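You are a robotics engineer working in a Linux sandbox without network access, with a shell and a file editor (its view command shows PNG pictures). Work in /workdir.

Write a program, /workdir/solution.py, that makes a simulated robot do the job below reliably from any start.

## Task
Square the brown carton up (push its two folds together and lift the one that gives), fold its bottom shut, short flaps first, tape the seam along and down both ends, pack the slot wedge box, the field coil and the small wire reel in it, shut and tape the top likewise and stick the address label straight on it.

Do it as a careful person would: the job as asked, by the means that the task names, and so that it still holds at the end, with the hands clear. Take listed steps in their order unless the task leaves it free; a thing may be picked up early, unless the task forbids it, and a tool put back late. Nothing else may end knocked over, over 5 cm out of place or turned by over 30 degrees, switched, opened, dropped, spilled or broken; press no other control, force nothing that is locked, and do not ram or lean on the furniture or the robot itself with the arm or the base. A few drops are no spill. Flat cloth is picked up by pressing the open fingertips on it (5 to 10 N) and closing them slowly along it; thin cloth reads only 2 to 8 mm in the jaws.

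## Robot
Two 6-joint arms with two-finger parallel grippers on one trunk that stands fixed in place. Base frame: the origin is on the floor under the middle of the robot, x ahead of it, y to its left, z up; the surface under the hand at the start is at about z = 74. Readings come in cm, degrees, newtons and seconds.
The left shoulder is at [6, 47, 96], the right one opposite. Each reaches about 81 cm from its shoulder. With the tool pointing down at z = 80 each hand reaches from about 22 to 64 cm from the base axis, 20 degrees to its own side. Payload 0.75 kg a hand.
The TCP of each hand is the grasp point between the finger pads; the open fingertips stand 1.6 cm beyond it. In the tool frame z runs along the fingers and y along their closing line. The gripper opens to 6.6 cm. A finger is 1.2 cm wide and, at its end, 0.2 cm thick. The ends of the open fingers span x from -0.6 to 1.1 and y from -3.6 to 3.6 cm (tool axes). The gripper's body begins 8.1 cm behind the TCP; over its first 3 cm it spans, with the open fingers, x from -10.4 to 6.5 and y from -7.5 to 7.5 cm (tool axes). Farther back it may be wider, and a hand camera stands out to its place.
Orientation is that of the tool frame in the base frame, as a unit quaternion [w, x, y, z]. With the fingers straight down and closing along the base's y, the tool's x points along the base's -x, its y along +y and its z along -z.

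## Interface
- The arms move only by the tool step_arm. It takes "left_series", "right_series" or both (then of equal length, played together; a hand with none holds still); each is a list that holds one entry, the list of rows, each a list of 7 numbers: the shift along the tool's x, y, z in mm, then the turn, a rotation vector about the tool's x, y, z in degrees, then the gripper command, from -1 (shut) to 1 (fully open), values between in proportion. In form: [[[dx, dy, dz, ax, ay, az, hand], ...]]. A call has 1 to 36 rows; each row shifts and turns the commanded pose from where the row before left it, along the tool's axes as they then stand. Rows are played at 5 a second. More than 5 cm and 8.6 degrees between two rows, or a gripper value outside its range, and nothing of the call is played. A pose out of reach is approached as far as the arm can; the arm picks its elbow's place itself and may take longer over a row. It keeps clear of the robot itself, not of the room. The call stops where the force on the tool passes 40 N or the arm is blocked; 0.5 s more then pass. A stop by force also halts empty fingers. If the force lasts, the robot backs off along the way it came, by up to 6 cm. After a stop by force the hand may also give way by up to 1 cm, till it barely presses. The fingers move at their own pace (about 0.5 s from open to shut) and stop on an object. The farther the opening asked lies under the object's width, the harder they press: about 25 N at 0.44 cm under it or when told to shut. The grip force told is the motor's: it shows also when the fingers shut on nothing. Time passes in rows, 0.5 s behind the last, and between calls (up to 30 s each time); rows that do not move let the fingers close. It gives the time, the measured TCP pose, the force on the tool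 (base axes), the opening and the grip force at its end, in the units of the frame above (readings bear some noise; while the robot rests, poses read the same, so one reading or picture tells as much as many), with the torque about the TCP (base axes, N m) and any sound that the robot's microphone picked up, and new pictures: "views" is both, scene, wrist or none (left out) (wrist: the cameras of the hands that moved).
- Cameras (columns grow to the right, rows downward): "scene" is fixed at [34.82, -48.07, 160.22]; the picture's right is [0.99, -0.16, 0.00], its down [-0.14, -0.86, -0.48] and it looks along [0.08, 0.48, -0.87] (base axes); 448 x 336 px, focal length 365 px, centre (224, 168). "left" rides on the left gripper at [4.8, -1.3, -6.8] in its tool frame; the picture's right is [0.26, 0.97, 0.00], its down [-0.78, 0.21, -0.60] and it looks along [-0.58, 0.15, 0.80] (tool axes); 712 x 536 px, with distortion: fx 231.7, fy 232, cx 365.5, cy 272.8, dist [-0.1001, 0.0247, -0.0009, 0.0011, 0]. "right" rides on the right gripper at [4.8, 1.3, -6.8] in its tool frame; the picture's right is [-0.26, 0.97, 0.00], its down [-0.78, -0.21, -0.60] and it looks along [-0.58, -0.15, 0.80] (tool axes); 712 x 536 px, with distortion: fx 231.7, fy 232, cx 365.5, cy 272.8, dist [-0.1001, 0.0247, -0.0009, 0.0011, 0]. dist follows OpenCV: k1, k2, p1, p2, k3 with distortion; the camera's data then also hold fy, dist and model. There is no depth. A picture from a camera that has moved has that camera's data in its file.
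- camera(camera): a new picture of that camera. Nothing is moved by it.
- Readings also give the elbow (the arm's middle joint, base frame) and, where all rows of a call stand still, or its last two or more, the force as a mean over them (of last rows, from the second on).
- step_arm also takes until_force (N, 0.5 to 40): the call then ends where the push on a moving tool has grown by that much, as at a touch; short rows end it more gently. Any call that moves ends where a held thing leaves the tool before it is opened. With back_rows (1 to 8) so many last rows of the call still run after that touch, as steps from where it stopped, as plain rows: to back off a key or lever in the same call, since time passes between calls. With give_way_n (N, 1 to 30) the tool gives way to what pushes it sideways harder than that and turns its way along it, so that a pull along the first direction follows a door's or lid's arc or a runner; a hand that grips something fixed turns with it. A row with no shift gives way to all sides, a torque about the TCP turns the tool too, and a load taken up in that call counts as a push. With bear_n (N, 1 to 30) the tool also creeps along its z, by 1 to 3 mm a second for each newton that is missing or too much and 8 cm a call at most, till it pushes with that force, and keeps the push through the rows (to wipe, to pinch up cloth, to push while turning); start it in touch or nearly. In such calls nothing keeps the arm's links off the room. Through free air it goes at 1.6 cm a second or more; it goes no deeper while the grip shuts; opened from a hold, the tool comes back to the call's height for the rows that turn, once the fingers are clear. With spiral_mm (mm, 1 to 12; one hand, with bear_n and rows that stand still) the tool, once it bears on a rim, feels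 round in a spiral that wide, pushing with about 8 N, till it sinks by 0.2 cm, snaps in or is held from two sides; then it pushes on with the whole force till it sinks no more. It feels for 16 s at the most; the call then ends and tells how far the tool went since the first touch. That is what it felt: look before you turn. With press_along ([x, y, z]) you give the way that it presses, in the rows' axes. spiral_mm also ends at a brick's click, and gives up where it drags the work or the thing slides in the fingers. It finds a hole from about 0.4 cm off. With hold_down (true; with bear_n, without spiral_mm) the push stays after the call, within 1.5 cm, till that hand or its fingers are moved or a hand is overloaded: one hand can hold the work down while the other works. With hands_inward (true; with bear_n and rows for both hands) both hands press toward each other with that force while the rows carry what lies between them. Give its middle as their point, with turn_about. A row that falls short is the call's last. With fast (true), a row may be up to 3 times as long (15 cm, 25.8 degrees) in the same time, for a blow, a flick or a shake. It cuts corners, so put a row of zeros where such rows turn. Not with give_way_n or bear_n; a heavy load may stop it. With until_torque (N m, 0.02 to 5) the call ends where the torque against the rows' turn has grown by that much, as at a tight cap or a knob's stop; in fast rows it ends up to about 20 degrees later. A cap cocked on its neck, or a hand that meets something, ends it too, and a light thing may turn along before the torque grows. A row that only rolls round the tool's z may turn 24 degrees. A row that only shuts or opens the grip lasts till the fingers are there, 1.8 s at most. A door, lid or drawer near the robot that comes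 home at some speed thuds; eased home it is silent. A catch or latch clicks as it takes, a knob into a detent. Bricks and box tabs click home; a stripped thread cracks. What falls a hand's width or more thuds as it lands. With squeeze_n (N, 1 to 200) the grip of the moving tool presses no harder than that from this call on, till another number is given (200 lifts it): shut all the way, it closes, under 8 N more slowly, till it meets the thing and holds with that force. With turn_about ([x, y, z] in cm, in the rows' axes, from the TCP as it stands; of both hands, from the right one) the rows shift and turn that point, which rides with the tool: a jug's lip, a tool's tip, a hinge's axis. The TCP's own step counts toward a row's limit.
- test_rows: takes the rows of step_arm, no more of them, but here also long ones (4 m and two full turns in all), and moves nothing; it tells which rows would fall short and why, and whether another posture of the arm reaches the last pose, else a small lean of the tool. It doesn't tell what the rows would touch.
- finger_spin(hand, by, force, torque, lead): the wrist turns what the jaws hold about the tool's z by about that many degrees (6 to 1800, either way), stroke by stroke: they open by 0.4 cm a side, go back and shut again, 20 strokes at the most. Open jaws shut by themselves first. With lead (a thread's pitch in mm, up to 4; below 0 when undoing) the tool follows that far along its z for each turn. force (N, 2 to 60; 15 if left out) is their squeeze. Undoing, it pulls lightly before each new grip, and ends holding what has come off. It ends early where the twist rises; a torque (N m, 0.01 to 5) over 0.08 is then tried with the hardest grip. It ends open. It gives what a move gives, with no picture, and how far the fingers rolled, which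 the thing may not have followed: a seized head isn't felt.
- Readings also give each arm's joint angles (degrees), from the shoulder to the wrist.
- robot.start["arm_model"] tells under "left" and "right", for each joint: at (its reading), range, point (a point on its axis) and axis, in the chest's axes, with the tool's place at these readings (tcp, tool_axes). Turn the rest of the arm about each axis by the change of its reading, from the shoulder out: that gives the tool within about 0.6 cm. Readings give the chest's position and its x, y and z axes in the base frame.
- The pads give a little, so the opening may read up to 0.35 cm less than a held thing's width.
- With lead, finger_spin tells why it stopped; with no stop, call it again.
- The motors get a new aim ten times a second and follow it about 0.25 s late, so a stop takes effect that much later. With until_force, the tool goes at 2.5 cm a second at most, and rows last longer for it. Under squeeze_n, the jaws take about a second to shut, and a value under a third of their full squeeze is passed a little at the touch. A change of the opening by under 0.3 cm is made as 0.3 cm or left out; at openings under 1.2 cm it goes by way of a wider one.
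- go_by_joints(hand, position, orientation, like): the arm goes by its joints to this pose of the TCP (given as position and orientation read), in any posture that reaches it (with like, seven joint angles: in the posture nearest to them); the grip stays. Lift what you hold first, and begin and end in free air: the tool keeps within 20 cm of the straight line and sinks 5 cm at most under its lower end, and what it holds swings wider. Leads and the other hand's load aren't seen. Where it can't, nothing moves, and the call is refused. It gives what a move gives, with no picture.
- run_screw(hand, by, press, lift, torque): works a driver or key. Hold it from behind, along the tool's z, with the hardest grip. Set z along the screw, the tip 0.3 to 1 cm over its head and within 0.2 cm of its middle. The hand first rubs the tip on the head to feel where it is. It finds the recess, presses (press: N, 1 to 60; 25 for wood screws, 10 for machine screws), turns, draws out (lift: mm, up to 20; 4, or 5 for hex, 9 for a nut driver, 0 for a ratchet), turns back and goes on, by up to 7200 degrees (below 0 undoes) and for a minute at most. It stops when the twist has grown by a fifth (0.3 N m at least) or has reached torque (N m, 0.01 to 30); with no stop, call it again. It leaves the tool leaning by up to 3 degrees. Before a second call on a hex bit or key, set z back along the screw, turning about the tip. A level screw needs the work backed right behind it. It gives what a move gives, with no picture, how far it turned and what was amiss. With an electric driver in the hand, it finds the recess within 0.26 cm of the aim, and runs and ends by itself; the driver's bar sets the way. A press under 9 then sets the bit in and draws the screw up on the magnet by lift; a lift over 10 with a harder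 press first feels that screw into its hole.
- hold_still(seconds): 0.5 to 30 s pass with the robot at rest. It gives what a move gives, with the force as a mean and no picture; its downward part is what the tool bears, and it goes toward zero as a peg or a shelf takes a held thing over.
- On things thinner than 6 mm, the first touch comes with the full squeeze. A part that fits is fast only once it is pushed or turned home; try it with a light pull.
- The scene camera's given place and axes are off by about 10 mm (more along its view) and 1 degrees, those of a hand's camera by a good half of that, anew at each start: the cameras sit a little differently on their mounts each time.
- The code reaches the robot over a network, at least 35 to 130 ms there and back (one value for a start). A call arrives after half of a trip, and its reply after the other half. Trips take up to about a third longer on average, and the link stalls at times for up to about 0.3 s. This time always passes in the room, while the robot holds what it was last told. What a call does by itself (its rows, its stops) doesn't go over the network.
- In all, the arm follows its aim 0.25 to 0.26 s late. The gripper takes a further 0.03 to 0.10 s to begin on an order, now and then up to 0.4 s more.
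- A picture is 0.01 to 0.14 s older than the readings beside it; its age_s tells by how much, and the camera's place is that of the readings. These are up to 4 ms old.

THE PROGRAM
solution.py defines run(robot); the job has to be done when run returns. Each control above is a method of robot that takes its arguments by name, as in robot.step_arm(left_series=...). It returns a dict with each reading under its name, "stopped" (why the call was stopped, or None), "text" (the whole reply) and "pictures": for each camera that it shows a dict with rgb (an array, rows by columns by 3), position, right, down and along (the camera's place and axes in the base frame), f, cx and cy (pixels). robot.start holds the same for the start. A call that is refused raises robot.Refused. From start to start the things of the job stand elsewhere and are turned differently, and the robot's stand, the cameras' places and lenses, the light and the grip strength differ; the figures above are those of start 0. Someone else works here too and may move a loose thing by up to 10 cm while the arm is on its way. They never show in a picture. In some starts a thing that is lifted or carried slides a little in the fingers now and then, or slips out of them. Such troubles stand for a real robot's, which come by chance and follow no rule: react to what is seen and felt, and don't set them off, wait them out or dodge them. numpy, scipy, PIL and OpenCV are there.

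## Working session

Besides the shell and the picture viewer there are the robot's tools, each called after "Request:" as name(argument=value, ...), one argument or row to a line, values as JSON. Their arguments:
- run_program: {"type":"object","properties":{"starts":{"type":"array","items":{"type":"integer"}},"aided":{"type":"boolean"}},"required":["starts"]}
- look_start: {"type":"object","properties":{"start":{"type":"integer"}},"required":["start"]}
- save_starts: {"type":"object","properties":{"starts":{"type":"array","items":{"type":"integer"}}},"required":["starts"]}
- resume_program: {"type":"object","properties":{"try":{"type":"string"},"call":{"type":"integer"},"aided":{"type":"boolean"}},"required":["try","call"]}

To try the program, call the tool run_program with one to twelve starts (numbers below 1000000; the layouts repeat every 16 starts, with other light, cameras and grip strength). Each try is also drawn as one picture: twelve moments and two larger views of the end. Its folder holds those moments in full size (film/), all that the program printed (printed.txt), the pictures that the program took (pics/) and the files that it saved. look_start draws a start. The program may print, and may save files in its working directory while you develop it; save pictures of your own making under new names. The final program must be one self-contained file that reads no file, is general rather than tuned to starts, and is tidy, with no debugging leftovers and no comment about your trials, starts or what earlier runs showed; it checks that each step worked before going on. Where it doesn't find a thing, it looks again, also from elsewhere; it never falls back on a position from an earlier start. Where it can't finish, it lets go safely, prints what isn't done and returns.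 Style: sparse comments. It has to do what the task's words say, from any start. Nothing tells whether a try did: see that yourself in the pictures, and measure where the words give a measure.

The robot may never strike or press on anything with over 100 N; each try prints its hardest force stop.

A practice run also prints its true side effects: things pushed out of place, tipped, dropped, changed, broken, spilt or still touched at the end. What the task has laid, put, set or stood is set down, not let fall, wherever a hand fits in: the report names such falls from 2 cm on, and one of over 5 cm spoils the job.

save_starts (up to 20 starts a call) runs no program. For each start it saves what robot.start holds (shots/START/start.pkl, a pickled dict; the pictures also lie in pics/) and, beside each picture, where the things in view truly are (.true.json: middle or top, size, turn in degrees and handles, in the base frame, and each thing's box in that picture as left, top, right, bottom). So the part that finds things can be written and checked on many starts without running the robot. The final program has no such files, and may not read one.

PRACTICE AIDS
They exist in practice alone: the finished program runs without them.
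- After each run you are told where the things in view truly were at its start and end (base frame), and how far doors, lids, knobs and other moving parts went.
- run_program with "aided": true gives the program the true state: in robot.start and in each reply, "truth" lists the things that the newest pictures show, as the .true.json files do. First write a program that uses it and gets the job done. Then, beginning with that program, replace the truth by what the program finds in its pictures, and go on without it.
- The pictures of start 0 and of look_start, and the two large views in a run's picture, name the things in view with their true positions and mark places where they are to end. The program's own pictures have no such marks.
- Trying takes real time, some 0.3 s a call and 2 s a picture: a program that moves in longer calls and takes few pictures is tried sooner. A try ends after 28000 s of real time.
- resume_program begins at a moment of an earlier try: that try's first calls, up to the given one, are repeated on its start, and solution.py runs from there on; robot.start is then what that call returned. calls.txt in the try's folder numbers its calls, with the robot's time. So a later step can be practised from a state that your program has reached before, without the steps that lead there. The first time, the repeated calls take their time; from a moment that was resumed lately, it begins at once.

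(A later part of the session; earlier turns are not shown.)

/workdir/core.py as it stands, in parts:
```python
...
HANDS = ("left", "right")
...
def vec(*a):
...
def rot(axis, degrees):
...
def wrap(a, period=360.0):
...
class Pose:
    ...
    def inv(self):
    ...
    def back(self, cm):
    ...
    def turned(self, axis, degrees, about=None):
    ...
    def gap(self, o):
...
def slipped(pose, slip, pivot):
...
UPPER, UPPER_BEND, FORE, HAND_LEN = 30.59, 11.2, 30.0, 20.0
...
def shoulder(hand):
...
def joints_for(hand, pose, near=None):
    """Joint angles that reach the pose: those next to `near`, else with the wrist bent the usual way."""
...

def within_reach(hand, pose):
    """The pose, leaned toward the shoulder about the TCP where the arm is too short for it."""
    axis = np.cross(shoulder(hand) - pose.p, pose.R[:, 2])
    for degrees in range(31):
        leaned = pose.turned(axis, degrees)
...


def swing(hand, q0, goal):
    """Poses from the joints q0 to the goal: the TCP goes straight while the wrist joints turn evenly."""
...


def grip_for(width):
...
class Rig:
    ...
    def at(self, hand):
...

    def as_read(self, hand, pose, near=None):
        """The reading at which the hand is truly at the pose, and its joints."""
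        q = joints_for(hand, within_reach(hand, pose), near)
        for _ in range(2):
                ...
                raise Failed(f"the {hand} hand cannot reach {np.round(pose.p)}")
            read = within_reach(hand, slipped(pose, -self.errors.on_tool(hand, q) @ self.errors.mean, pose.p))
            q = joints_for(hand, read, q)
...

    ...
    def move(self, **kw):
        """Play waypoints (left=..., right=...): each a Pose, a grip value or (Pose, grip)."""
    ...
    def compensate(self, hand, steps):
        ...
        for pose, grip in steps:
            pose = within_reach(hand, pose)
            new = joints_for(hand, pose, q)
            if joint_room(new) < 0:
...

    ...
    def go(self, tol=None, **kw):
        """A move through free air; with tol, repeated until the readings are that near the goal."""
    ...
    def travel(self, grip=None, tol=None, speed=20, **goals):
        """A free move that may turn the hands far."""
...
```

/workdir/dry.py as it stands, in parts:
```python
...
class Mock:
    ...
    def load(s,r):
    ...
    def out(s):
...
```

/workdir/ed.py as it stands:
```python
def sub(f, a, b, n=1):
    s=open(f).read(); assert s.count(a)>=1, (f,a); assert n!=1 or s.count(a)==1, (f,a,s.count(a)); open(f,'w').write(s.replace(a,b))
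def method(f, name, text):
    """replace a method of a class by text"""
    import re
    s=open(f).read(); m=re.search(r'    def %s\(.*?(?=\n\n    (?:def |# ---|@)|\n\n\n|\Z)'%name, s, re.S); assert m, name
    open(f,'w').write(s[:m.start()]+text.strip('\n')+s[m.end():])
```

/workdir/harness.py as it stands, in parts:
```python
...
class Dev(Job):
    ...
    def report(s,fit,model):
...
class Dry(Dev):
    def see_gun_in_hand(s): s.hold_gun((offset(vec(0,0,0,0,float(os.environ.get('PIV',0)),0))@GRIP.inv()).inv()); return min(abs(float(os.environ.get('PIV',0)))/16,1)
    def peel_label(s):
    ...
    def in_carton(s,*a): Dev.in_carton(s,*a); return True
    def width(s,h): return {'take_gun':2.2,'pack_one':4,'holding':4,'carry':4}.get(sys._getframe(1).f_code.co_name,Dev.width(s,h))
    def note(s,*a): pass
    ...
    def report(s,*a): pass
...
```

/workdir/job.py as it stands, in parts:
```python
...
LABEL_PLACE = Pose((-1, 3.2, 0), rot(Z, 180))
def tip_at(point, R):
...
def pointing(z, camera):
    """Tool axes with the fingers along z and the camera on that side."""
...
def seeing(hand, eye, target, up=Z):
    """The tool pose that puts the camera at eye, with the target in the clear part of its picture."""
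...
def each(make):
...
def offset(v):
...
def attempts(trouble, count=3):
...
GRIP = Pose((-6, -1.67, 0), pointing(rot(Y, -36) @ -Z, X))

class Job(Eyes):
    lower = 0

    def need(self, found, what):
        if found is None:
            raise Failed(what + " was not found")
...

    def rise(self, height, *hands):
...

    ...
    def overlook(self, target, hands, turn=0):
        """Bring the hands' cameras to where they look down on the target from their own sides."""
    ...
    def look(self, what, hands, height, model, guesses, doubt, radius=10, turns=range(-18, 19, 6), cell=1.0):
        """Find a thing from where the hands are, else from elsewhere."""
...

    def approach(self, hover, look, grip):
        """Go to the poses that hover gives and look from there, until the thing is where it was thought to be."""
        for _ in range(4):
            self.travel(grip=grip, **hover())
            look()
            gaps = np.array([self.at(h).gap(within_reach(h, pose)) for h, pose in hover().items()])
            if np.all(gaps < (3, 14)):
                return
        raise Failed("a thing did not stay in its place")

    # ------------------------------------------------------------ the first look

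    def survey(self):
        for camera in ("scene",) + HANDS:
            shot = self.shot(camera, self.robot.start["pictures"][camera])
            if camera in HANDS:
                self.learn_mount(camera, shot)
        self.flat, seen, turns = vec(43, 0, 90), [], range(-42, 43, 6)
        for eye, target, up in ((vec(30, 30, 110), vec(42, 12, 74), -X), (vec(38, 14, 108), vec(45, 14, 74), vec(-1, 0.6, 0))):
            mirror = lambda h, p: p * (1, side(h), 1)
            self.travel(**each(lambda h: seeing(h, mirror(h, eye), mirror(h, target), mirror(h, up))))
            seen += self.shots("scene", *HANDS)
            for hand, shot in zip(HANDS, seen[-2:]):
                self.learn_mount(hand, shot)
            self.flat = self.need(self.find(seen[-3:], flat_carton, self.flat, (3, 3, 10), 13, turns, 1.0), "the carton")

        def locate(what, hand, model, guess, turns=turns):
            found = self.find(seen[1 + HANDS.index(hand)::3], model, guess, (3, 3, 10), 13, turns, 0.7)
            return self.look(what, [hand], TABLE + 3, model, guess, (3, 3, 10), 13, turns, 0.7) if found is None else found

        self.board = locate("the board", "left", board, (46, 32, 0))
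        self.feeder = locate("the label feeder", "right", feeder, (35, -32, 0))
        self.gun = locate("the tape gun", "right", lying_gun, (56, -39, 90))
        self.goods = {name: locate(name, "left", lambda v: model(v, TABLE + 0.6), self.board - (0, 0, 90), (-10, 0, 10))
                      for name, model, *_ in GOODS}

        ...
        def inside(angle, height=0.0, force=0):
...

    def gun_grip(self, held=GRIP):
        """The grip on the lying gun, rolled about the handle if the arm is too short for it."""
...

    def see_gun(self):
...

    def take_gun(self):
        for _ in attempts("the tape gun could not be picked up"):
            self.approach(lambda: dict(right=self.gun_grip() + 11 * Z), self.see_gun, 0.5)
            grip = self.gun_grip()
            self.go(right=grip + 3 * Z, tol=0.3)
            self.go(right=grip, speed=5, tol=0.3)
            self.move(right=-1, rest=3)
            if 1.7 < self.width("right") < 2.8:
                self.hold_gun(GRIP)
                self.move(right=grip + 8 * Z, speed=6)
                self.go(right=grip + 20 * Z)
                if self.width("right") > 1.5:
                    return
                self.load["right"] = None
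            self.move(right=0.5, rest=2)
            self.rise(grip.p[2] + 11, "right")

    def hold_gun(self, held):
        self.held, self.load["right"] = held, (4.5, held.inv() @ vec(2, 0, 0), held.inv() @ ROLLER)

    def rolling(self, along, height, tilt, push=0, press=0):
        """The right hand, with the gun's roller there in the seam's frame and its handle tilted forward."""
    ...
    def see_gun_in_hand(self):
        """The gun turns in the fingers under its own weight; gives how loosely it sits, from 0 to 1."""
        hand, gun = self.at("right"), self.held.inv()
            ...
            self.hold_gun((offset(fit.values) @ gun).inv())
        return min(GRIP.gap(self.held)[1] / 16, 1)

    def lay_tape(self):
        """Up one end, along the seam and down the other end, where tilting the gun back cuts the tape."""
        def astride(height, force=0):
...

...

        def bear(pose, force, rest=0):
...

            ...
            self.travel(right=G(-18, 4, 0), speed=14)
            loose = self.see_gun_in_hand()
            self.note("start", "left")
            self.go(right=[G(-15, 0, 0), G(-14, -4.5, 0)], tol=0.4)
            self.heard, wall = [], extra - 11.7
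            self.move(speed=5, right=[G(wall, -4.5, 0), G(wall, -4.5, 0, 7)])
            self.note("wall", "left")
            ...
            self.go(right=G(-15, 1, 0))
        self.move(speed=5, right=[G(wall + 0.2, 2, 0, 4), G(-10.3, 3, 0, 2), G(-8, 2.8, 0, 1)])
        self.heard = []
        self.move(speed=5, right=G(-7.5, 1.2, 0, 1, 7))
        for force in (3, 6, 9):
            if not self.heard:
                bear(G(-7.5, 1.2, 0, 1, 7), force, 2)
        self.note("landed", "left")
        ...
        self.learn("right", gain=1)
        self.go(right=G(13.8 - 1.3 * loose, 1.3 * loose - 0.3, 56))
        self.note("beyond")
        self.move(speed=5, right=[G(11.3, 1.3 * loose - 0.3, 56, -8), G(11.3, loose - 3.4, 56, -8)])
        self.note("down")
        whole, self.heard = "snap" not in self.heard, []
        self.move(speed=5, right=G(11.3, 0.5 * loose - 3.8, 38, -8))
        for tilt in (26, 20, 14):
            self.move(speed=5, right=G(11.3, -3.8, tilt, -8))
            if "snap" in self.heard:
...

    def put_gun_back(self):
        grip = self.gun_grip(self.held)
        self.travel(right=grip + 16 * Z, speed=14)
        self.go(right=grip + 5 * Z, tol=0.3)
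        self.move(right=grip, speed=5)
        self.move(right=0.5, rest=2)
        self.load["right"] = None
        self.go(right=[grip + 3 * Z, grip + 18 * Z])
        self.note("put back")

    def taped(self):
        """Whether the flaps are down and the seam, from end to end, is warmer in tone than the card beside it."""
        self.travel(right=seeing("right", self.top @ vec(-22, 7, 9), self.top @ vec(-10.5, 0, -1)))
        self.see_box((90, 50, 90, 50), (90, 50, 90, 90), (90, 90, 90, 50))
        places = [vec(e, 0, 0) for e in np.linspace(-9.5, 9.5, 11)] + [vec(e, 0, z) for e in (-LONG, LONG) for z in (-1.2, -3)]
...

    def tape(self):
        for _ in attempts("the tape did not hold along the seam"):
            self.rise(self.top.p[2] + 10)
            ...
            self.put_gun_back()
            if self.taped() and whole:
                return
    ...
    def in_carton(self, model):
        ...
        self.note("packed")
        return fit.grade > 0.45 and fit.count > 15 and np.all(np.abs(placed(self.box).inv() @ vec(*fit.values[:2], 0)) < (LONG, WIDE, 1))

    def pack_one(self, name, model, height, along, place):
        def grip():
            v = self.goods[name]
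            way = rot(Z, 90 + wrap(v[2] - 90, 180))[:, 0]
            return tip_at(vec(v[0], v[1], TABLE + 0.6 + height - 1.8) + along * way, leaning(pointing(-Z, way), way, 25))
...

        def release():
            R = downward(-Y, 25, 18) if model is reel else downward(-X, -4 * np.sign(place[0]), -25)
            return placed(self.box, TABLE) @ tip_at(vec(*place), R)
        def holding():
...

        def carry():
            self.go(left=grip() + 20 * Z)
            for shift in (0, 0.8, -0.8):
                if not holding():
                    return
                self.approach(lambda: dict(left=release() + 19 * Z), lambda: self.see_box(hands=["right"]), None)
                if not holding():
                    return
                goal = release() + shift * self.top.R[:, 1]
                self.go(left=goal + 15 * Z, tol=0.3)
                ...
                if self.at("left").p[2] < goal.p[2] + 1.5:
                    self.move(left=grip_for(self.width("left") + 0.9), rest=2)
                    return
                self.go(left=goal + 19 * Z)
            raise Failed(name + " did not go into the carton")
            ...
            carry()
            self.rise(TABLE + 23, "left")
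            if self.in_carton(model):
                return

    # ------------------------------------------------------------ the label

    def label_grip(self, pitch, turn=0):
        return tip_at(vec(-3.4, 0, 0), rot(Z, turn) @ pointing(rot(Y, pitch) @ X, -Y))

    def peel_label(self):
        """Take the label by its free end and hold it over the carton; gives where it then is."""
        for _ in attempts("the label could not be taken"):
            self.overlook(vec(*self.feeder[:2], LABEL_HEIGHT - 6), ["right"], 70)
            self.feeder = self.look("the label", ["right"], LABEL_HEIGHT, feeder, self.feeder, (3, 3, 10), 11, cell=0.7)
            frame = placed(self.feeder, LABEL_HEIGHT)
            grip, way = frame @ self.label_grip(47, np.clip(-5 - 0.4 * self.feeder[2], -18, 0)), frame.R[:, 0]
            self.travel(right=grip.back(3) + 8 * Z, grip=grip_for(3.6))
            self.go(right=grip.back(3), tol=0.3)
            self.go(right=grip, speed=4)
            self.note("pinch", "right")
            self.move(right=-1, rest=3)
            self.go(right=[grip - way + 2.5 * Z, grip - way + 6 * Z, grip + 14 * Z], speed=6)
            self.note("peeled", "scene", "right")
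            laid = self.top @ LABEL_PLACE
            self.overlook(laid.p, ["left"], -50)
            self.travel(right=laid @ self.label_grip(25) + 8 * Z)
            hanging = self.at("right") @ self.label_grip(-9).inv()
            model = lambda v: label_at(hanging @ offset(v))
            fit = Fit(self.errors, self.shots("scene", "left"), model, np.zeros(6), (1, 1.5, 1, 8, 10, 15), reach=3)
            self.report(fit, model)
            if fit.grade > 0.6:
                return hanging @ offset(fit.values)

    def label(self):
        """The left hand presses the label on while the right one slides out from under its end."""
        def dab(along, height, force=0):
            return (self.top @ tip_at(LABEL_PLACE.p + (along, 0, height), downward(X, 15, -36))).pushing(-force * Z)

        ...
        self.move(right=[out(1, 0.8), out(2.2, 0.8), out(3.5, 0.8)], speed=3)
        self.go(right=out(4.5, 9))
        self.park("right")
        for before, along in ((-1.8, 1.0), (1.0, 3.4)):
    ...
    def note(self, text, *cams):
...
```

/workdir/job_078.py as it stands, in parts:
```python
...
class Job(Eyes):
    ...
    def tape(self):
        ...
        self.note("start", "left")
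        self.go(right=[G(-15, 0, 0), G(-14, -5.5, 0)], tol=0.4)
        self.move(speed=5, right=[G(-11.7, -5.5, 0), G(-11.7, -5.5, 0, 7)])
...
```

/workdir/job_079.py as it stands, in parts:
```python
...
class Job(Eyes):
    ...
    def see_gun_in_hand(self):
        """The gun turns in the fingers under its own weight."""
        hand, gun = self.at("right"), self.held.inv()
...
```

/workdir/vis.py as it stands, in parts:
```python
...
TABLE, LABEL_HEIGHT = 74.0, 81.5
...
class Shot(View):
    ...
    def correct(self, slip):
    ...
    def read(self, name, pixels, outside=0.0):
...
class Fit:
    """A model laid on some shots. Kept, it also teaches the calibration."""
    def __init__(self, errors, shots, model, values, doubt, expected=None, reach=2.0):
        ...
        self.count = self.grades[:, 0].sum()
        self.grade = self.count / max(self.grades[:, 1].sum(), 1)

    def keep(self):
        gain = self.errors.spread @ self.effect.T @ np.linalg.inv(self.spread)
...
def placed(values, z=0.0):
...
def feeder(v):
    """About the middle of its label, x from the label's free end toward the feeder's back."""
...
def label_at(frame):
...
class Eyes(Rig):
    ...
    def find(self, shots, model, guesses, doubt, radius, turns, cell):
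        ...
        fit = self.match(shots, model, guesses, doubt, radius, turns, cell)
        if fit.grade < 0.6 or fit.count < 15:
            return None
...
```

```bash
cd /workdir && cp job.py job_081.py && cp core.py core_081.py && cp vis.py vis_081.py && python3 - <<'EOF'
from ed import *
# ---- core
s=open('core.py').read()
a=s.index('def within_reach'); b=s.index('def swing')
s=s[:a]+'''def within_reach(hand, pose, point):
    """The pose, leaned toward the shoulder about that point of the tool where the arm is too short for it."""
    pivot = pose @ point
    axis = np.cross(pose.back(HAND_LEN).p - pivot, shoulder(hand) - pivot)
    for degrees in np.arange(0, 30, 0.5):
        leaned = pose.turned(axis, degrees, pivot)
        if np.linalg.norm(leaned.back(HAND_LEN).p - shoulder(hand)) < 59.8 and joints_for(hand, leaned)[1] < 68.5:
            return leaned
    return pose


'''+s[b:]
open('core.py','w').write(s)
sub('core.py','''    def as_read(self''','''    def reachable(self, hand, pose):
        return within_reach(hand, pose, 0 * Z if self.load[hand] is None else self.load[hand][2])

    def as_read(self''')
sub('core.py','q = joints_for(hand, within_reach(hand, pose), near)','q = joints_for(hand, self.reachable(hand, pose), near)')
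sub('core.py','read = within_reach(hand, slipped(','read = self.reachable(hand, slipped(')
sub('core.py','pose = within_reach(hand, pose)\n            new','pose = self.reachable(hand, pose)\n            new')
# ---- vis
sub('vis.py','''        self.grade = self.count / max(self.grades[:, 1].sum(), 1)
''','''        self.grade = self.count / max(self.grades[:, 1].sum(), 1)
        self.clearest = np.max(self.grades[:, 0] / np.maximum(self.grades[:, 1], 40))
''')
sub('vis.py','if fit.grade < 0.6 or fit.count < 15:','if (fit.grade < 0.6 and fit.clearest < 0.68) or fit.count < 15:')
# ---- job
method('job.py','approach','''
    def approach(self, hover, look, grip):
        """Go to the poses that hover gives and look from there, until the thing is where it was thought to be."""
        for _ in attempts("a thing did not stay in its place", 4):
            before = hover()
            self.travel(grip=grip, **before)
            look()
            now = hover()
            if np.all(np.array([now[h].gap(before[h]) for h in now]) < (3, 14)):
                break
        if any(self.at(h).gap(self.reachable(h, now[h]))[0] > 4 for h in now):
            self.travel(**now)

    def put_back(self, hand):
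        """Set the held thing down where it belongs; one that droops in the fingers turns level as it lands."""
        pose = self.places[hand]
        self.travel(speed=14, **{hand: pose + 18 * Z})
        self.go(tol=0.3, **{hand: pose + 9 * Z})
        self.move(speed=5, **{hand: pose})
        self.release(hand, 2.7)
        self.go(**{hand: [pose + 3 * Z, pose + 11 * Z]})

    def release(self, hand, gap):
        self.move(rest=2, **{hand: grip_for(max(self.width(hand), 2.2) + gap)})
        self.places[hand] = self.load[hand] = None

    def let_go(self):
        for hand in HANDS:
            if self.places[hand] is not None:
                self.rise(103)
                self.put_back(hand)
        self.move(rest=2, **each(lambda h: grip_for(self.width(h) + 2)))
        self.rise(103)
''')
sub('job.py','''class Job(Eyes):
    lower = 0
''','''class Job(Eyes):
    def __init__(self, robot):
        super().__init__(robot)
        self.lower, self.places = 0, dict.fromkeys(HANDS)
''')
sub('job.py','''        self.gun = locate("the tape gun", "right", lying_gun, (56, -39, 90))
''','''        self.gun = self.gun_home = locate("the tape gun", "right", lying_gun, (56, -39, 90))
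''')
method('job.py','gun_grip','''
    def gun_grip(self, gun):
        """The grip on the lying gun, rolled about the handle if the arm is too short for it."""
        for roll in range(0, 30, 3):
            pose = placed(gun, TABLE + 2.9) @ GRIP.turned(X, -roll)
            if np.linalg.norm(pose.back(HAND_LEN).p - shoulder("right")) < 58.5:
                break
        return pose
''')
method('job.py','take_gun','''
    def take_gun(self):
        for attempt in attempts("the tape gun could not be picked up", 4):
            left_at = self.gun
            self.approach(lambda: dict(right=self.gun_grip(self.gun) + 11 * Z), self.see_gun, 0.5)
            if attempt == 0 and np.any(np.abs(self.gun - left_at) > (1.5, 1.5, 8)):
                self.gun_home = self.gun
            grip = self.gun_grip(self.gun)
            self.go(right=grip + 3 * Z, tol=0.3)
            self.go(right=grip, speed=5, tol=0.3)
            self.move(right=-1, rest=3)
            if 1.7 < self.width("right") < 2.8:
                self.places["right"] = self.gun_grip(self.gun_home)
                self.hold_gun(GRIP)
                self.move(right=grip + 8 * Z, speed=6)
                self.go(right=grip + 20 * Z)
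                if self.width("right") > 1.5:
                    return
            self.release("right", 2.7)
            self.rise(grip.p[2] + 11, "right")
''')
sub('job.py','"""The gun turns in the fingers under its own weight; gives how loosely it sits, from 0 to 1."""','"""The gun turns in the fingers under its own weight."""')
sub('job.py','''        return min(GRIP.gap(self.held)[1] / 16, 1)
''','')
sub('job.py','loose = self.see_gun_in_hand()','self.see_gun_in_hand()')
sub('job.py','''"""Up one end, along the seam and down the other end, where tilting the gun back cuts the tape."""''',
'''"""Up one end, along the seam and down the other, never rolling backward; tilting the gun back cuts the tape."""''')
sub('job.py','G(-14, -4.5, 0)], tol=0.4)','G(-14, -5.5, 0)], tol=0.4)')
sub('job.py','[G(wall, -4.5, 0), G(wall, -4.5, 0, 7)]','[G(wall, -4.6, 0), G(wall, -3.4, 0, 7)]')
sub('job.py','[G(wall + 0.2, 2, 0, 4), G(-10.3, 3, 0, 2), G(-8, 2.8, 0, 1)]','[G(wall + 0.2, 2, 0, 4), G(-10.5, 3, 0, 1.5), G(-9.3, 2.8, 0, 1)]')
sub('job.py','self.move(speed=5, right=G(-7.5, 1.2, 0, 1, 7))','self.move(speed=5, right=G(-8.7, 1.2, 0, 1, 7))')
sub('job.py','bear(G(-7.5, 1.2, 0, 1, 7), force, 2)','bear(G(-8.7, 1.2, 0, 1, 7), force, 2)')
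sub('job.py','G(13.8 - 1.3 * loose, 1.3 * loose - 0.3, 56)','G(13.8, -0.8, 56)')
sub('job.py','[G(11.3, 1.3 * loose - 0.3, 56, -8), G(11.3, loose - 3.4, 56, -8)]','[G(12.3, -0.9, 56), G(11.3, -1.6, 56, -8), G(11.3, -2.3, 56, -8)]')
sub('job.py','G(11.3, 0.5 * loose - 3.8, 38, -8)','G(11.3, -3.3, 38, -8)')
sub('job.py','G(11.3, -3.8, tilt, -8)','G(11.3, -3.6, tilt, -8)')
method('job.py','put_gun_back','''
    def put_gun_back(self):
        for _ in attempts("the tape gun is not back in its place"):
            self.put_back("right")
            self.gun = self.gun_home
            self.see_gun()
            if np.all(np.abs(self.gun - self.gun_home) < (2.8, 2.8, 20)):
                return
            self.take_gun()
''')
sub('job.py','''        self.travel(right=seeing("right", self.top @ vec(-22, 7, 9), self.top @ vec(-10.5, 0, -1)))
''','''        self.rise(95, "right")
        self.travel(right=seeing("right", self.top @ vec(-22, 7, 9), self.top @ vec(-10.5, 0, -1)))
''')
sub('job.py','''        for _ in attempts("the tape did not hold along the seam"):''','''        for again in attempts("the tape did not hold along the seam", 4):''')
sub('job.py','if self.taped() and whole:','if self.taped() and (whole or again):')
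# packing
sub('job.py','way = rot(Z, 90 + wrap(v[2] - 90, 180))[:, 0]','way = Y if model is reel else rot(Z, 90 + wrap(v[2] - 90, 180))[:, 0]')
sub('job.py','''        def release():
            R = downward''','''        def inside():
            R = downward''')
sub('job.py','dict(left=release() + 19 * Z)','dict(left=inside() + 19 * Z)')
sub('job.py','goal = release() + shift','goal = inside() + shift')
sub('job.py','''        def carry():
            self.go(left=grip() + 20 * Z)
            for shift in (0, 0.8, -0.8):
                if not holding():
                    return
''','''        def carry():
            """Gives whether the thing was still in the fingers when they reached the carton's floor."""
            self.places["left"] = grip()
            self.go(left=grip() + 20 * Z)
            for shift in (0, 0.8, -0.8):
                if not holding():
                    return False
''')
sub('job.py','''                if not holding():
                    return
                goal''','''                if not holding():
                    return False
                goal''')
sub('job.py','''                    self.move(left=grip_for(self.width("left") + 0.9), rest=2)
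                    return
''','''                    return holding()
''')
sub('job.py','''            carry()
            self.rise(TABLE + 23, "left")
            if self.in_carton(model):
''','''            arrived = carry()
            self.release("left", 0.9)
            self.rise(TABLE + 23, "left")
            if arrived or self.in_carton(model):
''')
sub('job.py','fit.grade > 0.45 and fit.count > 15','fit.grade > 0.38 and fit.count > 15')
# label
method('job.py','label_grip','''
    def label_grip(self, pitch, turn=0, depth=1.7):
        return tip_at(vec(depth - 5, 0, 0), rot(Z, turn) @ pointing(rot(Y, pitch) @ X, -Y))

    def see_label_in_hand(self):
        hanging = self.at("right") @ self.label_grip(-9).inv()
        model, shots, fits = lambda v: label_at(hanging @ offset(v)), self.shots("scene", "left"), []
        for along in (-1.2, -0.4, 0.6):
            for shot in shots:
                shot.correct(shot.effect @ self.errors.mean)
            fits.append(Fit(self.errors, shots, model, along * np.eye(6)[0], (1, 1.5, 1, 8, 10, 15), np.zeros(6), 2.5))
        fit = max(fits, key=lambda fit: fit.grade)
        self.report(fit, model)
        return hanging @ offset(fit.values) if fit.grade > 0.6 else None
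''')
method('job.py','peel_label','''
    def peel_label(self):
        """Take the label by its free end and hold it over the carton; gives where it then is."""
        def grip():
            turn = np.clip(-5 - 0.4 * self.feeder[2], -18, 0)
            return placed(self.feeder, LABEL_HEIGHT) @ self.label_grip(51, turn, 1.7 + 0.35 * attempt)

        def see():
            self.feeder = self.look("the label", ["right"], LABEL_HEIGHT, feeder, self.feeder, (3, 3, 10), 11, cell=0.7)

        for attempt in attempts("the label could not be taken", 4):
            self.overlook(vec(*self.feeder[:2], LABEL_HEIGHT - 6), ["right"], 70)
            see()
            self.approach(lambda: dict(right=grip().back(3) + 8 * Z), see, grip_for(3.6))
            self.go(right=grip().back(3), tol=0.3)
            self.go(right=grip(), speed=4)
            self.note("pinch", "right")
            self.move(right=-1, rest=3)
            peeling = grip() - placed(self.feeder).R[:, 0]
            self.go(right=[peeling + 2.5 * Z, peeling + 6 * Z, grip() + 14 * Z], speed=6)
            self.note("peeled", "scene", "right")
            laid = self.top @ LABEL_PLACE
            self.overlook(laid.p, ["left"], -50)
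            self.travel(right=laid @ self.label_grip(25) + 8 * Z)
            seen = self.see_label_in_hand()
            if seen is not None:
                return seen
''')
sub('job.py','''        self.go(right=out(4.5, 9))
''','''        self.go(right=[out(4.5, 7), out(4.5, 9) - 14 * Y])
''')
# harness
sub('harness.py',"; return min(abs(float(os.environ.get('PIV',0)))/16,1)","")
sub('harness.py',"def width(s,h): return {'take_gun':2.2,","def width(s,h): return {'take_gun':2.2,'release':3,")
EOF
python3 dry.py 8; PIV=-19 python3 dry.py 8; for i in 2 13 15; do PIV=-21 python3 dry.py $i 2>&1 | cut -c1-200; done; sed -n 1,12p runs/081_start28/calls.txt | cut -c1-300
```

```text
dry ok: calls 302 rows 2062
dry ok: calls 302 rows 2064
DRY call 1 left room/pos/q 39.15097284344853 [ 42.7  28.2 103.2] [26.2  9.9 82.7  2.  86.8 25.7] jump 3 q2 -13
dry ok: calls 302 rows 2064
DRY call 1 left room/pos/q 33.055136817419054 [ 34.7  23.7 107.7] [37.8  1.6 84.8  2.2 92.9 37.5] jump 3 q2 -13
dry ok: calls 302 rows 2064
DRY call 1 left room/pos/q 50.47883945980169 [40.3 36.7 98.7] [ 15.6   1.  102.9   1.9  75.5  15.4] jump 2 q2 -13
dry ok: calls 302 rows 2064
1 3.1 s step_arm
2 3.1 s camera
3 3.2 s camera
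4 3.3 s camera
5 6.6 s step_arm
6 6.6 s camera
7 6.7 s camera
8 6.8 s camera
9 11.7 s step_arm
10 11.8 s camera
11 11.9 s camera
12 12.0 s cameraDRY call 1 left room/pos/q 49.27050438009505 [41.7 31.1 98.5] [23.   7.1 95.6  2.  76.7 22.5] jump 2 q2 -13
DRY call 1 left room/pos/q 49.27050438009505 [41.7 31.1 98.5] [23.   7.1 95.6  2.  76.7 22.5] jump 2 q2 -13
```

```bash
cd /workdir && python3 - <<'EOF'
from ed import *
sub('job.py','''        self.move(speed=5, **{hand: pose})
        self.release(hand, 2.7)
        self.go(**{hand: [pose + 3 * Z, pose + 11 * Z]})
''','''        if self.width(hand) > 1:
            self.move(speed=5, **{hand: pose})
        self.release(hand, 2.7)
        self.rise(pose.p[2] + 11, hand)
''')
EOF
PIV=-19 python3 dry.py 8; nproc
```

```text
dry ok: calls 302 rows 2060
2DRY call 1 left room/pos/q 49.27050438009505 [41.7 31.1 98.5] [23.   7.1 95.6  2.  76.7 22.5] jump 2 q2 -13
```

Request:
run_program(
  starts=[40,41,42,43,44,45,46,47,48,49,50,51],
  aided=true,
)

```text
start 40: the program ran to its end; ended at 555 s after 381 calls; force stops 4, the hardest at 40 N; side effects: pk label is still touched; pk carton back top is still touched; picture: runs/082_start40/film.png
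truly, at the start (base frame, cm): brown carton middle [46.4, 6.7, 74.2], turned -86.0 degrees; slot wedge box middle [42.7, 32.4, 76.1], turned -86.0 degrees; brown carton inside top [42.0, 6.4, 81.8], turned -86.0 degrees; field coil middle [51.3, 37.8, 76.2], turned -86.0 degrees; small wire reel middle [52.0, 28.0, 76.5], turned -86.0 degrees; address label middle [35.3, -33.2, 81.5], turned -82.0 degrees; packing board middle [47.5, 32.7, 74.3], turned -86.0 degrees; brown carton back bottom flap middle [38.6, -8.8, 75.1], turned to 0.0 degrees (shut 90.0, open 0.0); brown carton front bottom flap middle [37.6, 6.1, 74.2], turned to 0.0 degrees (shut 90.0, open 0.0); brown carton left bottom flap middle [37.8, 9.2, 74.8], turned to 0.0 degrees (shut 90.0, open 0.0); brown carton back wall middle [47.5, -8.2, 75.1], turned to 178.0 degrees (shut 90.0, open 0.0); brown carton left wall middle [46.2, 9.8, 74.8], turned to 2.0 degrees (shut 90.0, open 0.0); brown carton back top flap middle [56.4, -7.6, 75.1], turned to 0.0 degrees (shut 90.0, open 0.0); brown carton left top flap middle [54.7, 10.4, 74.8], turned to 0.0 degrees (shut 90.0, open 0.0); label feeder middle [38.6, -32.7, 77.7], turned -82.0 degrees; brown carton front top flap middle [55.3, 7.4, 74.2], turned to 0.0 degrees (shut 90.0, open 0.0)
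truly, at the end (base frame, cm): brown carton middle [24.6, -3.2, 84.9], turned 6.0 degrees; address label middle [30.6, -13.5, 88.4], turned -82.0 degrees; brown carton left top flap middle [23.7, -10.8, 92.9], turned to 90.9 degrees (shut 90.0, open 0.0); brown carton back top flap middle [29.7, -14.2, 88.5], turned to 90.2 degrees (shut 90.0, open 0.0); brown carton front top flap middle [28.5, -6.5, 88.7], turned to 90.3 degrees (shut 90.0, open 0.0); brown carton back wall middle [26.7, -18.4, 84.8], turned to 91.8 degrees (shut 90.0, open 0.0); brown carton left wall middle [17.9, -11.6, 92.1], turned to 88.2 degrees (shut 90.0, open 0.0); brown carton right top flap middle [33.9, -9.9, 83.7], turned to 90.0 degrees (shut 90.0, open 0.0); brown carton right wall middle [33.5, -10.0, 77.6], turned to 88.2 degrees (shut 90.0, open 0.0); label feeder middle [38.6, -32.7, 77.7], turned -82.0 degrees; blue tape gun middle [57.1, -39.3, 76.9], turned 92.0 degrees
truly, parts that move: brown carton back bottom flap turns from 90 (shut) to 0 (open) degrees: 0 at the start, -1.7 to 90.3 on the way, 90 at the end; brown carton front bottom flap turns from 90 (shut) to 0 (open) degrees: 0 at the start, -1.5 to 90.3 on the way, 90.1 at the end; brown carton left bottom flap turns from 90 (shut) to 0 (open) degrees: 0 at the start, -1 to 165 on the way, 89.8 at the end; brown carton back wall turns from 90 (shut) to 0 (open) degrees: 178 at the start, 45 to 178 on the way, 91.8 at the end; brown carton left wall turns from 90 (shut) to 0 (open) degrees: 2 at the start, 2 to 135 on the way, 88.2 at the end; brown carton back top flap turns from 90 (shut) to 0 (open) degrees: 0 at the start, -37.8 to 90.4 on the way, 90.2 at the end; brown carton left top flap turns from 90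 (shut) to 0 (open) degrees: 0 at the start, 0 to 166.1 on the way, 90.9 at the end; brown carton front top flap turns from 90 (shut) to 0 (open) degrees: 0 at the start, -34.3 to 90.4 on the way, 90.3 at the end

start 41: the program ran to its end; ended at 226 s after 193 calls; force stops 0; side effects: none; picture: runs/082_start41/film.png
truly, at the start (base frame, cm): brown carton middle [45.4, 7.6, 74.2], turned -81.0 degrees; slot wedge box middle [41.5, 34.0, 76.1], turned -99.0 degrees; brown carton inside top [40.9, 6.9, 81.8], turned -81.0 degrees; field coil middle [51.1, 37.4, 76.2], turned -99.0 degrees; small wire reel middle [49.6, 27.7, 76.5], turned -99.0 degrees; address label middle [35.3, -31.1, 81.5], turned -56.0 degrees; brown carton back bottom flap middle [38.8, -8.6, 75.1], turned to 0.0 degrees (shut 90.0, open 0.0); packing board middle [46.2, 33.3, 74.3], turned -99.0 degrees; brown carton front bottom flap middle [36.6, 6.2, 74.2], turned to 0.0 degrees (shut 90.0, open 0.0); brown carton left bottom flap middle [36.5, 9.3, 74.8], turned to 0.0 degrees (shut 90.0, open 0.0); brown carton back wall middle [47.6, -7.2, 75.1], turned to 178.0 degrees (shut 90.0, open 0.0); brown carton left wall middle [44.9, 10.6, 74.8], turned to 2.0 degrees (shut 90.0, open 0.0); brown carton back top flap middle [56.4, -5.9, 75.1], turned to 0.0 degrees (shut 90.0, open 0.0); brown carton front top flap middle [54.1, 8.9, 74.2], turned to 0.0 degrees (shut 90.0, open 0.0); brown carton left top flap middle [53.3, 11.9, 74.8], turned to 0.0 degrees (shut 90.0, open 0.0); label feeder middle [38.1, -29.3, 77.7], turned -56.0 degrees
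truly, at the end (base frame, cm): brown carton middle [43.5, 9.9, 74.2], turned -87.0 degrees; slot wedge box middle [41.6, 33.9, 76.1], turned -98.0 degrees; brown carton inside top [39.1, 9.7, 81.8], turned -87.0 degrees; field coil middle [51.1, 37.3, 76.2], turned -99.0 degrees; small wire reel middle [49.6, 27.7, 76.5], turned -99.0 degrees; address label middle [35.3, -31.1, 81.5], turned -55.0 degrees; brown carton left wall middle [43.4, 12.9, 74.8], turned to 2.0 degrees (shut 90.0, open 0.0); brown carton left bottom flap middle [34.9, 12.5, 74.9], turned to -1.1 degrees (shut 90.0, open 0.0); brown carton back bottom flap middle [35.5, -5.5, 75.1], turned to -0.0 degrees (shut 90.0, open 0.0); brown carton back wall middle [44.3, -5.0, 75.1], turned to 178.0 degrees (shut 90.0, open 0.0); brown carton front bottom flap middle [34.7, 9.5, 74.3], turned to 1.2 degrees (shut 90.0, open 0.0); brown carton left top flap middle [51.9, 13.4, 74.9], turned to -1.1 degrees (shut 90.0, open 0.0); brown carton front top flap middle [52.4, 10.4, 74.2], turned to 1.1 degrees (shut 90.0, open 0.0); brown carton back top flap middle [53.2, -4.5, 75.1], turned to 0.2 degrees (shut 90.0, open 0.0); packing board middle [46.2, 33.3, 74.3], turned -99.0 degrees; label feeder middle [38.0, -29.3, 77.7], turned -55.0 degrees
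truly, parts that move: brown carton back bottom flap turns from 90 (shut) to 0 (open) degrees: 0 at the start, -1.6 to 0.3 on the way, -0 at the end; brown carton front bottom flap turns from 90 (shut) to 0 (open) degrees: 0 at the start, 0 to 2 on the way, 1.2 at the end; brown carton left bottom flap turns from 90 (shut) to 0 (open) degrees: 0 at the start, -1.6 to 0.3 on the way, -1.1 at the end; brown carton back wall turns from 90 (shut) to 0 (open) degrees: 178 at the start, 177.9 to 178 on the way, 178 at the end; brown carton left wall turns from 90 (shut) to 0 (open) degrees: 2 at the start, 2 to 2.1 on the way, 2 at the end; brown carton back top flap turns from 90 (shut) to 0 (open) degrees: 0 at the start, 0 to 0.2 on the way, 0.2 at the end; brown carton front top flap turns from 90 (shut) to 0 (open) degrees: 0 at the start, 0 to 1.1 on the way, 1.1 at the end; brown carton left top flap turns from 90 (shut) to 0 (open) degrees: 0 at the start, -1.2 to 0.2 on the way, -1.1 at the end

start 42: the program ran to its end; ended at 553 s after 386 calls; force stops 1, the hardest at 40 N; side effects: none; picture: runs/082_start42/film.png
truly, at the start (base frame, cm): brown carton middle [44.3, 7.2, 74.2], turned -88.0 degrees; slot wedge box middle [40.8, 30.8, 76.1], turned -87.0 degrees; brown carton inside top [39.8, 7.0, 81.8], turned -88.0 degrees; field coil middle [49.5, 36.1, 76.2], turned -87.0 degrees; small wire reel middle [50.0, 26.3, 76.5], turned -87.0 degrees; address label middle [35.6, -31.9, 81.5], turned -89.0 degrees; packing board middle [45.6, 31.1, 74.3], turned -87.0 degrees; brown carton back bottom flap middle [36.0, -8.2, 75.1], turned to 0.0 degrees (shut 90.0, open 0.0); brown carton left wall middle [44.2, 10.2,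 74.8], turned to 2.0 degrees (shut 90.0, open 0.0); brown carton front bottom flap middle [35.4, 6.8, 74.2], turned to 0.0 degrees (shut 90.0, open 0.0); brown carton left bottom flap middle [35.7, 9.8, 74.8], turned to 0.0 degrees (shut 90.0, open 0.0); brown carton left top flap middle [52.7, 10.5, 74.8], turned to 0.0 degrees (shut 90.0, open 0.0); brown carton back wall middle [44.9, -7.8, 75.1], turned to 178.0 degrees (shut 90.0, open 0.0); brown carton front top flap middle [53.2, 7.5, 74.2], turned to 0.0 degrees (shut 90.0, open 0.0); brown carton back top flap middle [53.8, -7.5, 75.1], turned to 0.0 degrees (shut 90.0, open 0.0); label feeder middle [38.9, -31.8, 77.7], turned -89.0 degrees
truly, at the end (base frame, cm): brown carton middle [37.4, -2.3, 79.2], turned -35.0 degrees; address label middle [32.2, -12.2, 84.5], turned -124.0 degrees; brown carton back top flap middle [31.2, -12.1, 84.3], turned to 90.3 degrees (shut 90.0, open 0.0); label feeder middle [38.9, -31.8, 77.7], turned -89.0 degrees; brown carton right top flap middle [38.8, -12.8, 83.9], turned to 90.2 degrees (shut 90.0, open 0.0); brown carton back wall middle [29.0, -15.2, 79.2], turned to 92.2 degrees (shut 90.0, open 0.0); brown carton right wall middle [42.0, -14.9, 79.2], turned to 87.8 degrees (shut 90.0, open 0.0); brown carton front top flap middle [35.2, -5.5, 84.3], turned to 90.3 degrees (shut 90.0, open 0.0); brown carton left top flap middle [27.7, -4.7, 83.8], turned to 91.4 degrees (shut 90.0, open 0.0); packing board middle [45.6, 31.1, 74.3], turned -87.0 degrees; brown carton left wall middle [24.4, -2.7, 79.2], turned to 87.8 degrees (shut 90.0, open 0.0); blue tape gun middle [57.2, -39.1, 76.9], turned 82.0 degrees
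truly, parts that move: brown carton back bottom flap turns from 90 (shut) to 0 (open) degrees: 0 at the start, -1.4 to 90.3 on the way, 90 at the end; brown carton left wall turns from 90 (shut) to 0 (open) degrees: 2 at the start, 2 to 135 on the way, 87.8 at the end; brown carton front bottom flap turns from 90 (shut) to 0 (open) degrees: 0 at the start, -1.5 to 90.4 on the way, 90.1 at the end; brown carton left bottom flap turns from 90 (shut) to 0 (open) degrees: 0 at the start, -0.8 to 168.5 on the way, 89.8 at the end; brown carton left top flap turns from 90 (shut) to 0 (open) degrees: 0 at the start, 0 to 167.1 on the way, 91.4 at the end; brown carton back wall turns from 90 (shut) to 0 (open) degrees: 178 at the start, 45 to 178 on the way, 92.2 at the end; brown carton front top flap turns from 90 (shut) to 0 (open) degrees: 0 at the start, -41.8 to 90.4 on the way, 90.3 at the end; brown carton back top flap turns from 90 (shut) to 0 (open) degrees: 0 at the start, -37.5 to 90.4 on the way, 90.3 at the end

start 43: the program ran to its end; ended at 449 s after 330 calls; force stops 0; side effects: none; picture: runs/082_start43/film.png
truly, at the start (base frame, cm): slot wedge box middle [41.8, 34.1, 76.1], turned -100.0 degrees; brown carton inside top [39.2, 11.0, 81.8], turned -122.0 degrees; field coil middle [51.5, 37.3, 76.2], turned -100.0 degrees; small wire reel middle [49.8, 27.6, 76.5], turned -100.0 degrees; address label middle [37.2, -32.2, 81.5], turned -101.0 degrees; brown carton back wall middle [35.1, -4.1, 75.1], turned to 178.0 degrees (shut 90.0, open 0.0); brown carton back top flap middle [42.6, -8.8, 75.1], turned to 0.0 degrees (shut 90.0, open 0.0); brown carton back bottom flap middle [27.5, 0.7, 75.1], turned to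 0.0 degrees (shut 90.0, open 0.0); brown carton front top flap middle [50.5, 4.0, 74.2], turned to 0.0 degrees (shut 90.0, open 0.0); brown carton left wall middle [44.6, 11.2, 74.8], turned to 2.0 degrees (shut 90.0, open 0.0); brown carton left bottom flap middle [37.4, 15.7, 74.8], turned to 0.0 degrees (shut 90.0, open 0.0); brown carton front bottom flap middle [35.5, 13.4, 74.2], turned to 0.0 degrees (shut 90.0, open 0.0); brown carton left top flap middle [51.8, 6.7, 74.8], turned to 0.0 degrees (shut 90.0, open 0.0); packing board middle [46.5, 33.3, 74.3], turned -100.0 degrees; label feeder middle [40.4, -32.9, 77.7], turned -101.0 degrees; blue tape gun middle [55.7, -35.9, 76.9], turned 89.0 degrees
truly, at the end (base frame, cm): brown carton middle [40.7, -0.4, 79.2], turned -34.0 degrees; slot wedge box middle [32.7, -7.0, 76.2], turned -123.0 degrees; brown carton inside top [36.3, -6.7, 74.8], turned -34.0 degrees; field coil middle [35.6, -11.1, 76.2], turned -123.0 degrees; small wire reel middle [39.2, -3.9, 76.4], turned -48.0 degrees; address label middle [37.2, -32.2, 81.5], turned -101.0 degrees; brown carton back top flap middle [31.9, -14.2, 88.0], turned to -15.3 degrees (shut 90.0, open 0.0); brown carton front top flap middle [41.3, 0.6, 87.9], turned to -17.4 degrees (shut 90.0, open 0.0); brown carton back wall middle [32.5, -13.4, 79.2], turned to 92.2 degrees (shut 90.0, open 0.0); brown carton left top flap middle [30.9, -2.8, 83.3], turned to 98.9 degrees (shut 90.0, open 0.0); brown carton right top flap middle [42.2, -10.9, 83.4], turned to 97.5 degrees (shut 90.0, open 0.0); brown carton left wall middle [27.7, -0.8, 79.2], turned to 87.8 degrees (shut 90.0, open 0.0); brown carton back bottom flap middle [34.6, -10.2, 74.2], turned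 to 90.1 degrees (shut 90.0, open 0.0); brown carton front bottom flap middle [38.5, -3.5, 74.2], turned to 90.1 degrees (shut 90.0, open 0.0); brown carton right wall middle [45.4, -12.9, 79.2], turned to 87.8 degrees (shut 90.0, open 0.0); brown carton left bottom flap middle [31.0, -2.9, 74.6], turned to 89.8 degrees (shut 90.0, open 0.0)
truly, parts that move: brown carton back wall turns from 90 (shut) to 0 (open) degrees: 178 at the start, 45 to 178 on the way, 92.2 at the end; brown carton back top flap turns from 90 (shut) to 0 (open) degrees: 0 at the start, -37.2 to 5.7 on the way, -15.3 at the end; brown carton back bottom flap turns from 90 (shut) to 0 (open) degrees: 0 at the start, -1.5 to 90.7 on the way, 90.1 at the end; brown carton front top flap turns from 90 (shut) to 0 (open) degrees: 0 at the start, -41 to 1.9 on the way, -17.4 at the end; brown carton left wall turns from 90 (shut) to 0 (open) degrees: 2 at the start, 2 to 135 on the way, 87.8 at the end; brown carton left bottom flap turns from 90 (shut) to 0 (open) degrees: 0 at the start, -1.7 to 168.8 on the way, 89.8 at the end; brown carton front bottom flap turns from 90 (shut) to 0 (open) degrees: 0 at the start, -1.5 to 90.6 on the way, 90.1 at the end; brown carton left top flap turns from 90 (shut) to 0 (open) degrees: 0 at the start, 0 to 170.6 on the way, 98.9 at the end

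start 44: the program ran to its end; ended at 614 s after 409 calls; force stops 0; side effects: none; picture: runs/082_start44/film.png
truly, at the start (base frame, cm): brown carton middle [42.1, 7.0, 74.2], turned -70.0 degrees; slot wedge box middle [41.7, 33.4, 76.1], turned -77.0 degrees; brown carton inside top [37.9, 5.5, 81.8], turned -70.0 degrees; field coil middle [49.4, 40.0, 76.2], turned -77.0 degrees; small wire reel middle [51.5, 30.5, 76.5], turned -77.0 degrees; address label middle [34.7, -29.2, 81.5], turned -90.0 degrees; packing board middle [46.3, 34.4, 74.3], turned -77.0 degrees; brown carton back bottom flap middle [38.8, -10.1, 75.1], turned to 0.0 degrees (shut 90.0, open 0.0); brown carton front bottom flap middle [33.8, 4.0, 74.2], turned to 0.0 degrees (shut 90.0, open 0.0); brown carton left bottom flap middle [33.1, 7.0, 74.8], turned to 0.0 degrees (shut 90.0, open 0.0); brown carton back wall middle [47.2, -7.1, 75.1], turned to 178.0 degrees (shut 90.0, open 0.0); brown carton left wall middle [41.1, 9.8, 74.8], turned to 2.0 degrees (shut 90.0, open 0.0); brown carton left top flap middle [49.1, 12.7, 74.8], turned to 0.0 degrees (shut 90.0, open 0.0); brown carton back top flap middle [55.6, -4.1, 75.1], turned to 0.0 degrees (shut 90.0, open 0.0); brown carton front top flap middle [50.5, 10.0, 74.2], turned to 0.0 degrees (shut 90.0, open 0.0); label feeder middle [38.0, -29.2, 77.7], turned -90.0 degrees
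truly, at the end (base frame, cm): brown carton middle [40.1, -0.1, 79.2], turned -34.0 degrees; address label middle [35.2, -9.7, 84.5], turned -123.0 degrees; label feeder middle [38.1, -29.0, 77.7], turned -90.0 degrees; brown carton back top flap middle [34.0, -9.9, 84.3], turned to 90.5 degrees (shut 90.0, open 0.0); brown carton back wall middle [31.9, -13.1, 79.2], turned to 91.8 degrees (shut 90.0, open 0.0); brown carton right top flap middle [41.7, -10.6, 83.6], turned to 95.2 degrees (shut 90.0, open 0.0); brown carton right wall middle [44.9, -12.6, 79.2], turned to 88.2 degrees (shut 90.0, open 0.0); packing board middle [46.3, 34.4, 74.3], turned -77.0 degrees; brown carton front top flap middle [38.0, -3.3, 84.3], turned to 90.5 degrees (shut 90.0, open 0.0); brown carton left top flap middle [30.4, -2.7, 83.5], turned to 96.5 degrees (shut 90.0, open 0.0); blue tape gun middle [54.5, -37.4, 76.9], turned 92.0 degrees; brown carton left wall middle [27.1, -0.6, 79.2], turned to 88.2 degrees (shut 90.0, open 0.0)
truly, parts that move: brown carton back bottom flap turns from 90 (shut) to 0 (open) degrees: 0 at the start, -1.5 to 90.4 on the way, 90 at the end; brown carton front bottom flap turns from 90 (shut) to 0 (open) degrees: 0 at the start, -1.5 to 90.4 on the way, 90 at the end; brown carton left bottom flap turns from 90 (shut) to 0 (open) degrees: 0 at the start, -2.6 to 168.5 on the way, 89.7 at the end; brown carton back wall turns from 90 (shut) to 0 (open) degrees: 178 at the start, 45 to 178 on the way, 91.8 at the end; brown carton left wall turns from 90 (shut) to 0 (open) degrees: 2 at the start, 2 to 135 on the way, 88.2 at the end; brown carton left top flap turns from 90 (shut) to 0 (open) degrees: 0 at the start, 0 to 169.9 on the way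, 96.5 at the end; brown carton back top flap turns from 90 (shut) to 0 (open) degrees: 0 at the start, -38.3 to 90.6 on the way, 90.5 at the end; brown carton front top flap turns from 90 (shut) to 0 (open) degrees: 0 at the start, -40.3 to 90.6 on the way, 90.5 at the end

start 45: the program ran to its end; ended at 404 s after 275 calls; force stops 0; side effects: none; picture: runs/082_start45/film.png
truly, at the start (base frame, cm): brown carton middle [44.2, 6.5, 74.2], turned -95.0 degrees; slot wedge box middle [41.1, 31.1, 76.1], turned -72.0 degrees; brown carton inside top [39.8, 6.8, 81.8], turned -95.0 degrees; field coil middle [48.1, 38.5, 76.2], turned -72.0 degrees; small wire reel middle [51.2, 29.2, 76.5], turned -72.0 degrees; address label middle [34.0, -30.5, 81.5], turned -77.0 degrees; brown carton back bottom flap middle [34.2, -7.8, 75.1], turned to 0.0 degrees (shut 90.0, open 0.0); brown carton back wall middle [43.0, -8.5, 75.1], turned to 178.0 degrees (shut 90.0, open 0.0); brown carton front bottom flap middle [35.4, 7.2, 74.2], turned to 0.0 degrees (shut 90.0, open 0.0); brown carton left bottom flap middle [36.0, 10.2, 74.8], turned to 0.0 degrees (shut 90.0, open 0.0); brown carton back top flap middle [51.9, -9.2, 75.1], turned to 0.0 degrees (shut 90.0, open 0.0); brown carton left wall middle [44.4, 9.5, 74.8], turned to 2.0 degrees (shut 90.0, open 0.0); packing board middle [45.7, 32.6, 74.3], turned -72.0 degrees; brown carton front top flap middle [53.1, 5.8, 74.2], turned to 0.0 degrees (shut 90.0, open 0.0); brown carton left top flap middle [52.9, 8.8, 74.8], turned to 0.0 degrees (shut 90.0, open 0.0); label feeder middle [37.2, -29.7, 77.7], turned -77.0 degrees
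truly, at the end (base frame, cm): brown carton middle [40.1, 1.3, 79.2], turned -31.0 degrees; slot wedge box middle [43.8, 28.1, 76.7], turned -66.0 degrees; field coil middle [48.1, 38.5, 76.2], turned -72.0 degrees; small wire reel middle [51.2, 29.2, 76.5], turned -72.0 degrees; address label middle [34.0, -30.5, 81.5], turned -77.0 degrees; packing board middle [45.7, 32.6, 74.3], turned -72.0 degrees; brown carton front top flap middle [40.7, 2.3, 87.9], turned to -18.1 degrees (shut 90.0, open 0.0); brown carton right top flap middle [45.5, -10.9, 87.7], turned to -0.4 degrees (shut 90.0, open 0.0); label feeder middle [37.2, -29.7, 77.7], turned -77.0 degrees; blue tape gun middle [54.9, -36.6, 76.9], turned 87.0 degrees; brown carton back top flap middle [32.0, -13.0, 88.0], turned to -16.4 degrees (shut 90.0, open 0.0); brown carton right wall middle [45.5, -10.9, 79.2], turned to 88.0 degrees (shut 90.0, open 0.0); brown carton left top flap middle [27.2, 0.0, 87.7], turned to 1.4 degrees (shut 90.0, open 0.0); brown carton front bottom flap middle [38.1, -2.0, 74.2], turned to 90.2 degrees (shut 90.0, open 0.0); brown carton left wall middle [27.2, 0.1, 79.2], turned to 88.0 degrees (shut 90.0, open 0.0); brown carton left bottom flap middle [30.5, -1.8, 74.6], turned to 89.9 degrees (shut 90.0, open 0.0)
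truly, parts that move: brown carton back bottom flap turns from 90 (shut) to 0 (open) degrees: 0 at the start, -1.5 to 90.3 on the way, 90.1 at the end; brown carton back wall turns from 90 (shut) to 0 (open) degrees: 178 at the start, 45 to 178 on the way, 92 at the end; brown carton front bottom flap turns from 90 (shut) to 0 (open) degrees: 0 at the start, -1.4 to 90.3 on the way, 90.2 at the end; brown carton left bottom flap turns from 90 (shut) to 0 (open) degrees: 0 at the start, -1.2 to 166.3 on the way, 89.9 at the end; brown carton back top flap turns from 90 (shut) to 0 (open) degrees: 0 at the start, -38.4 to 5.6 on the way, -16.4 at the end; brown carton left wall turns from 90 (shut) to 0 (open) degrees: 2 at the start, 2 to 135 on the way, 88 at the end; brown carton front top flap turns from 90 (shut) to 0 (open) degrees: 0 at the start, -41.3 to 1.6 on the way, -18.1 at the end; brown carton left top flap turns from 90 (shut) to 0 (open) degrees: 0 at the start, 0 to 1.4 on the way, 1.4 at the end

start 46: the program ran to its end; ended at 589 s after 406 calls; force stops 0; side effects: none; picture: runs/082_start46/film.png
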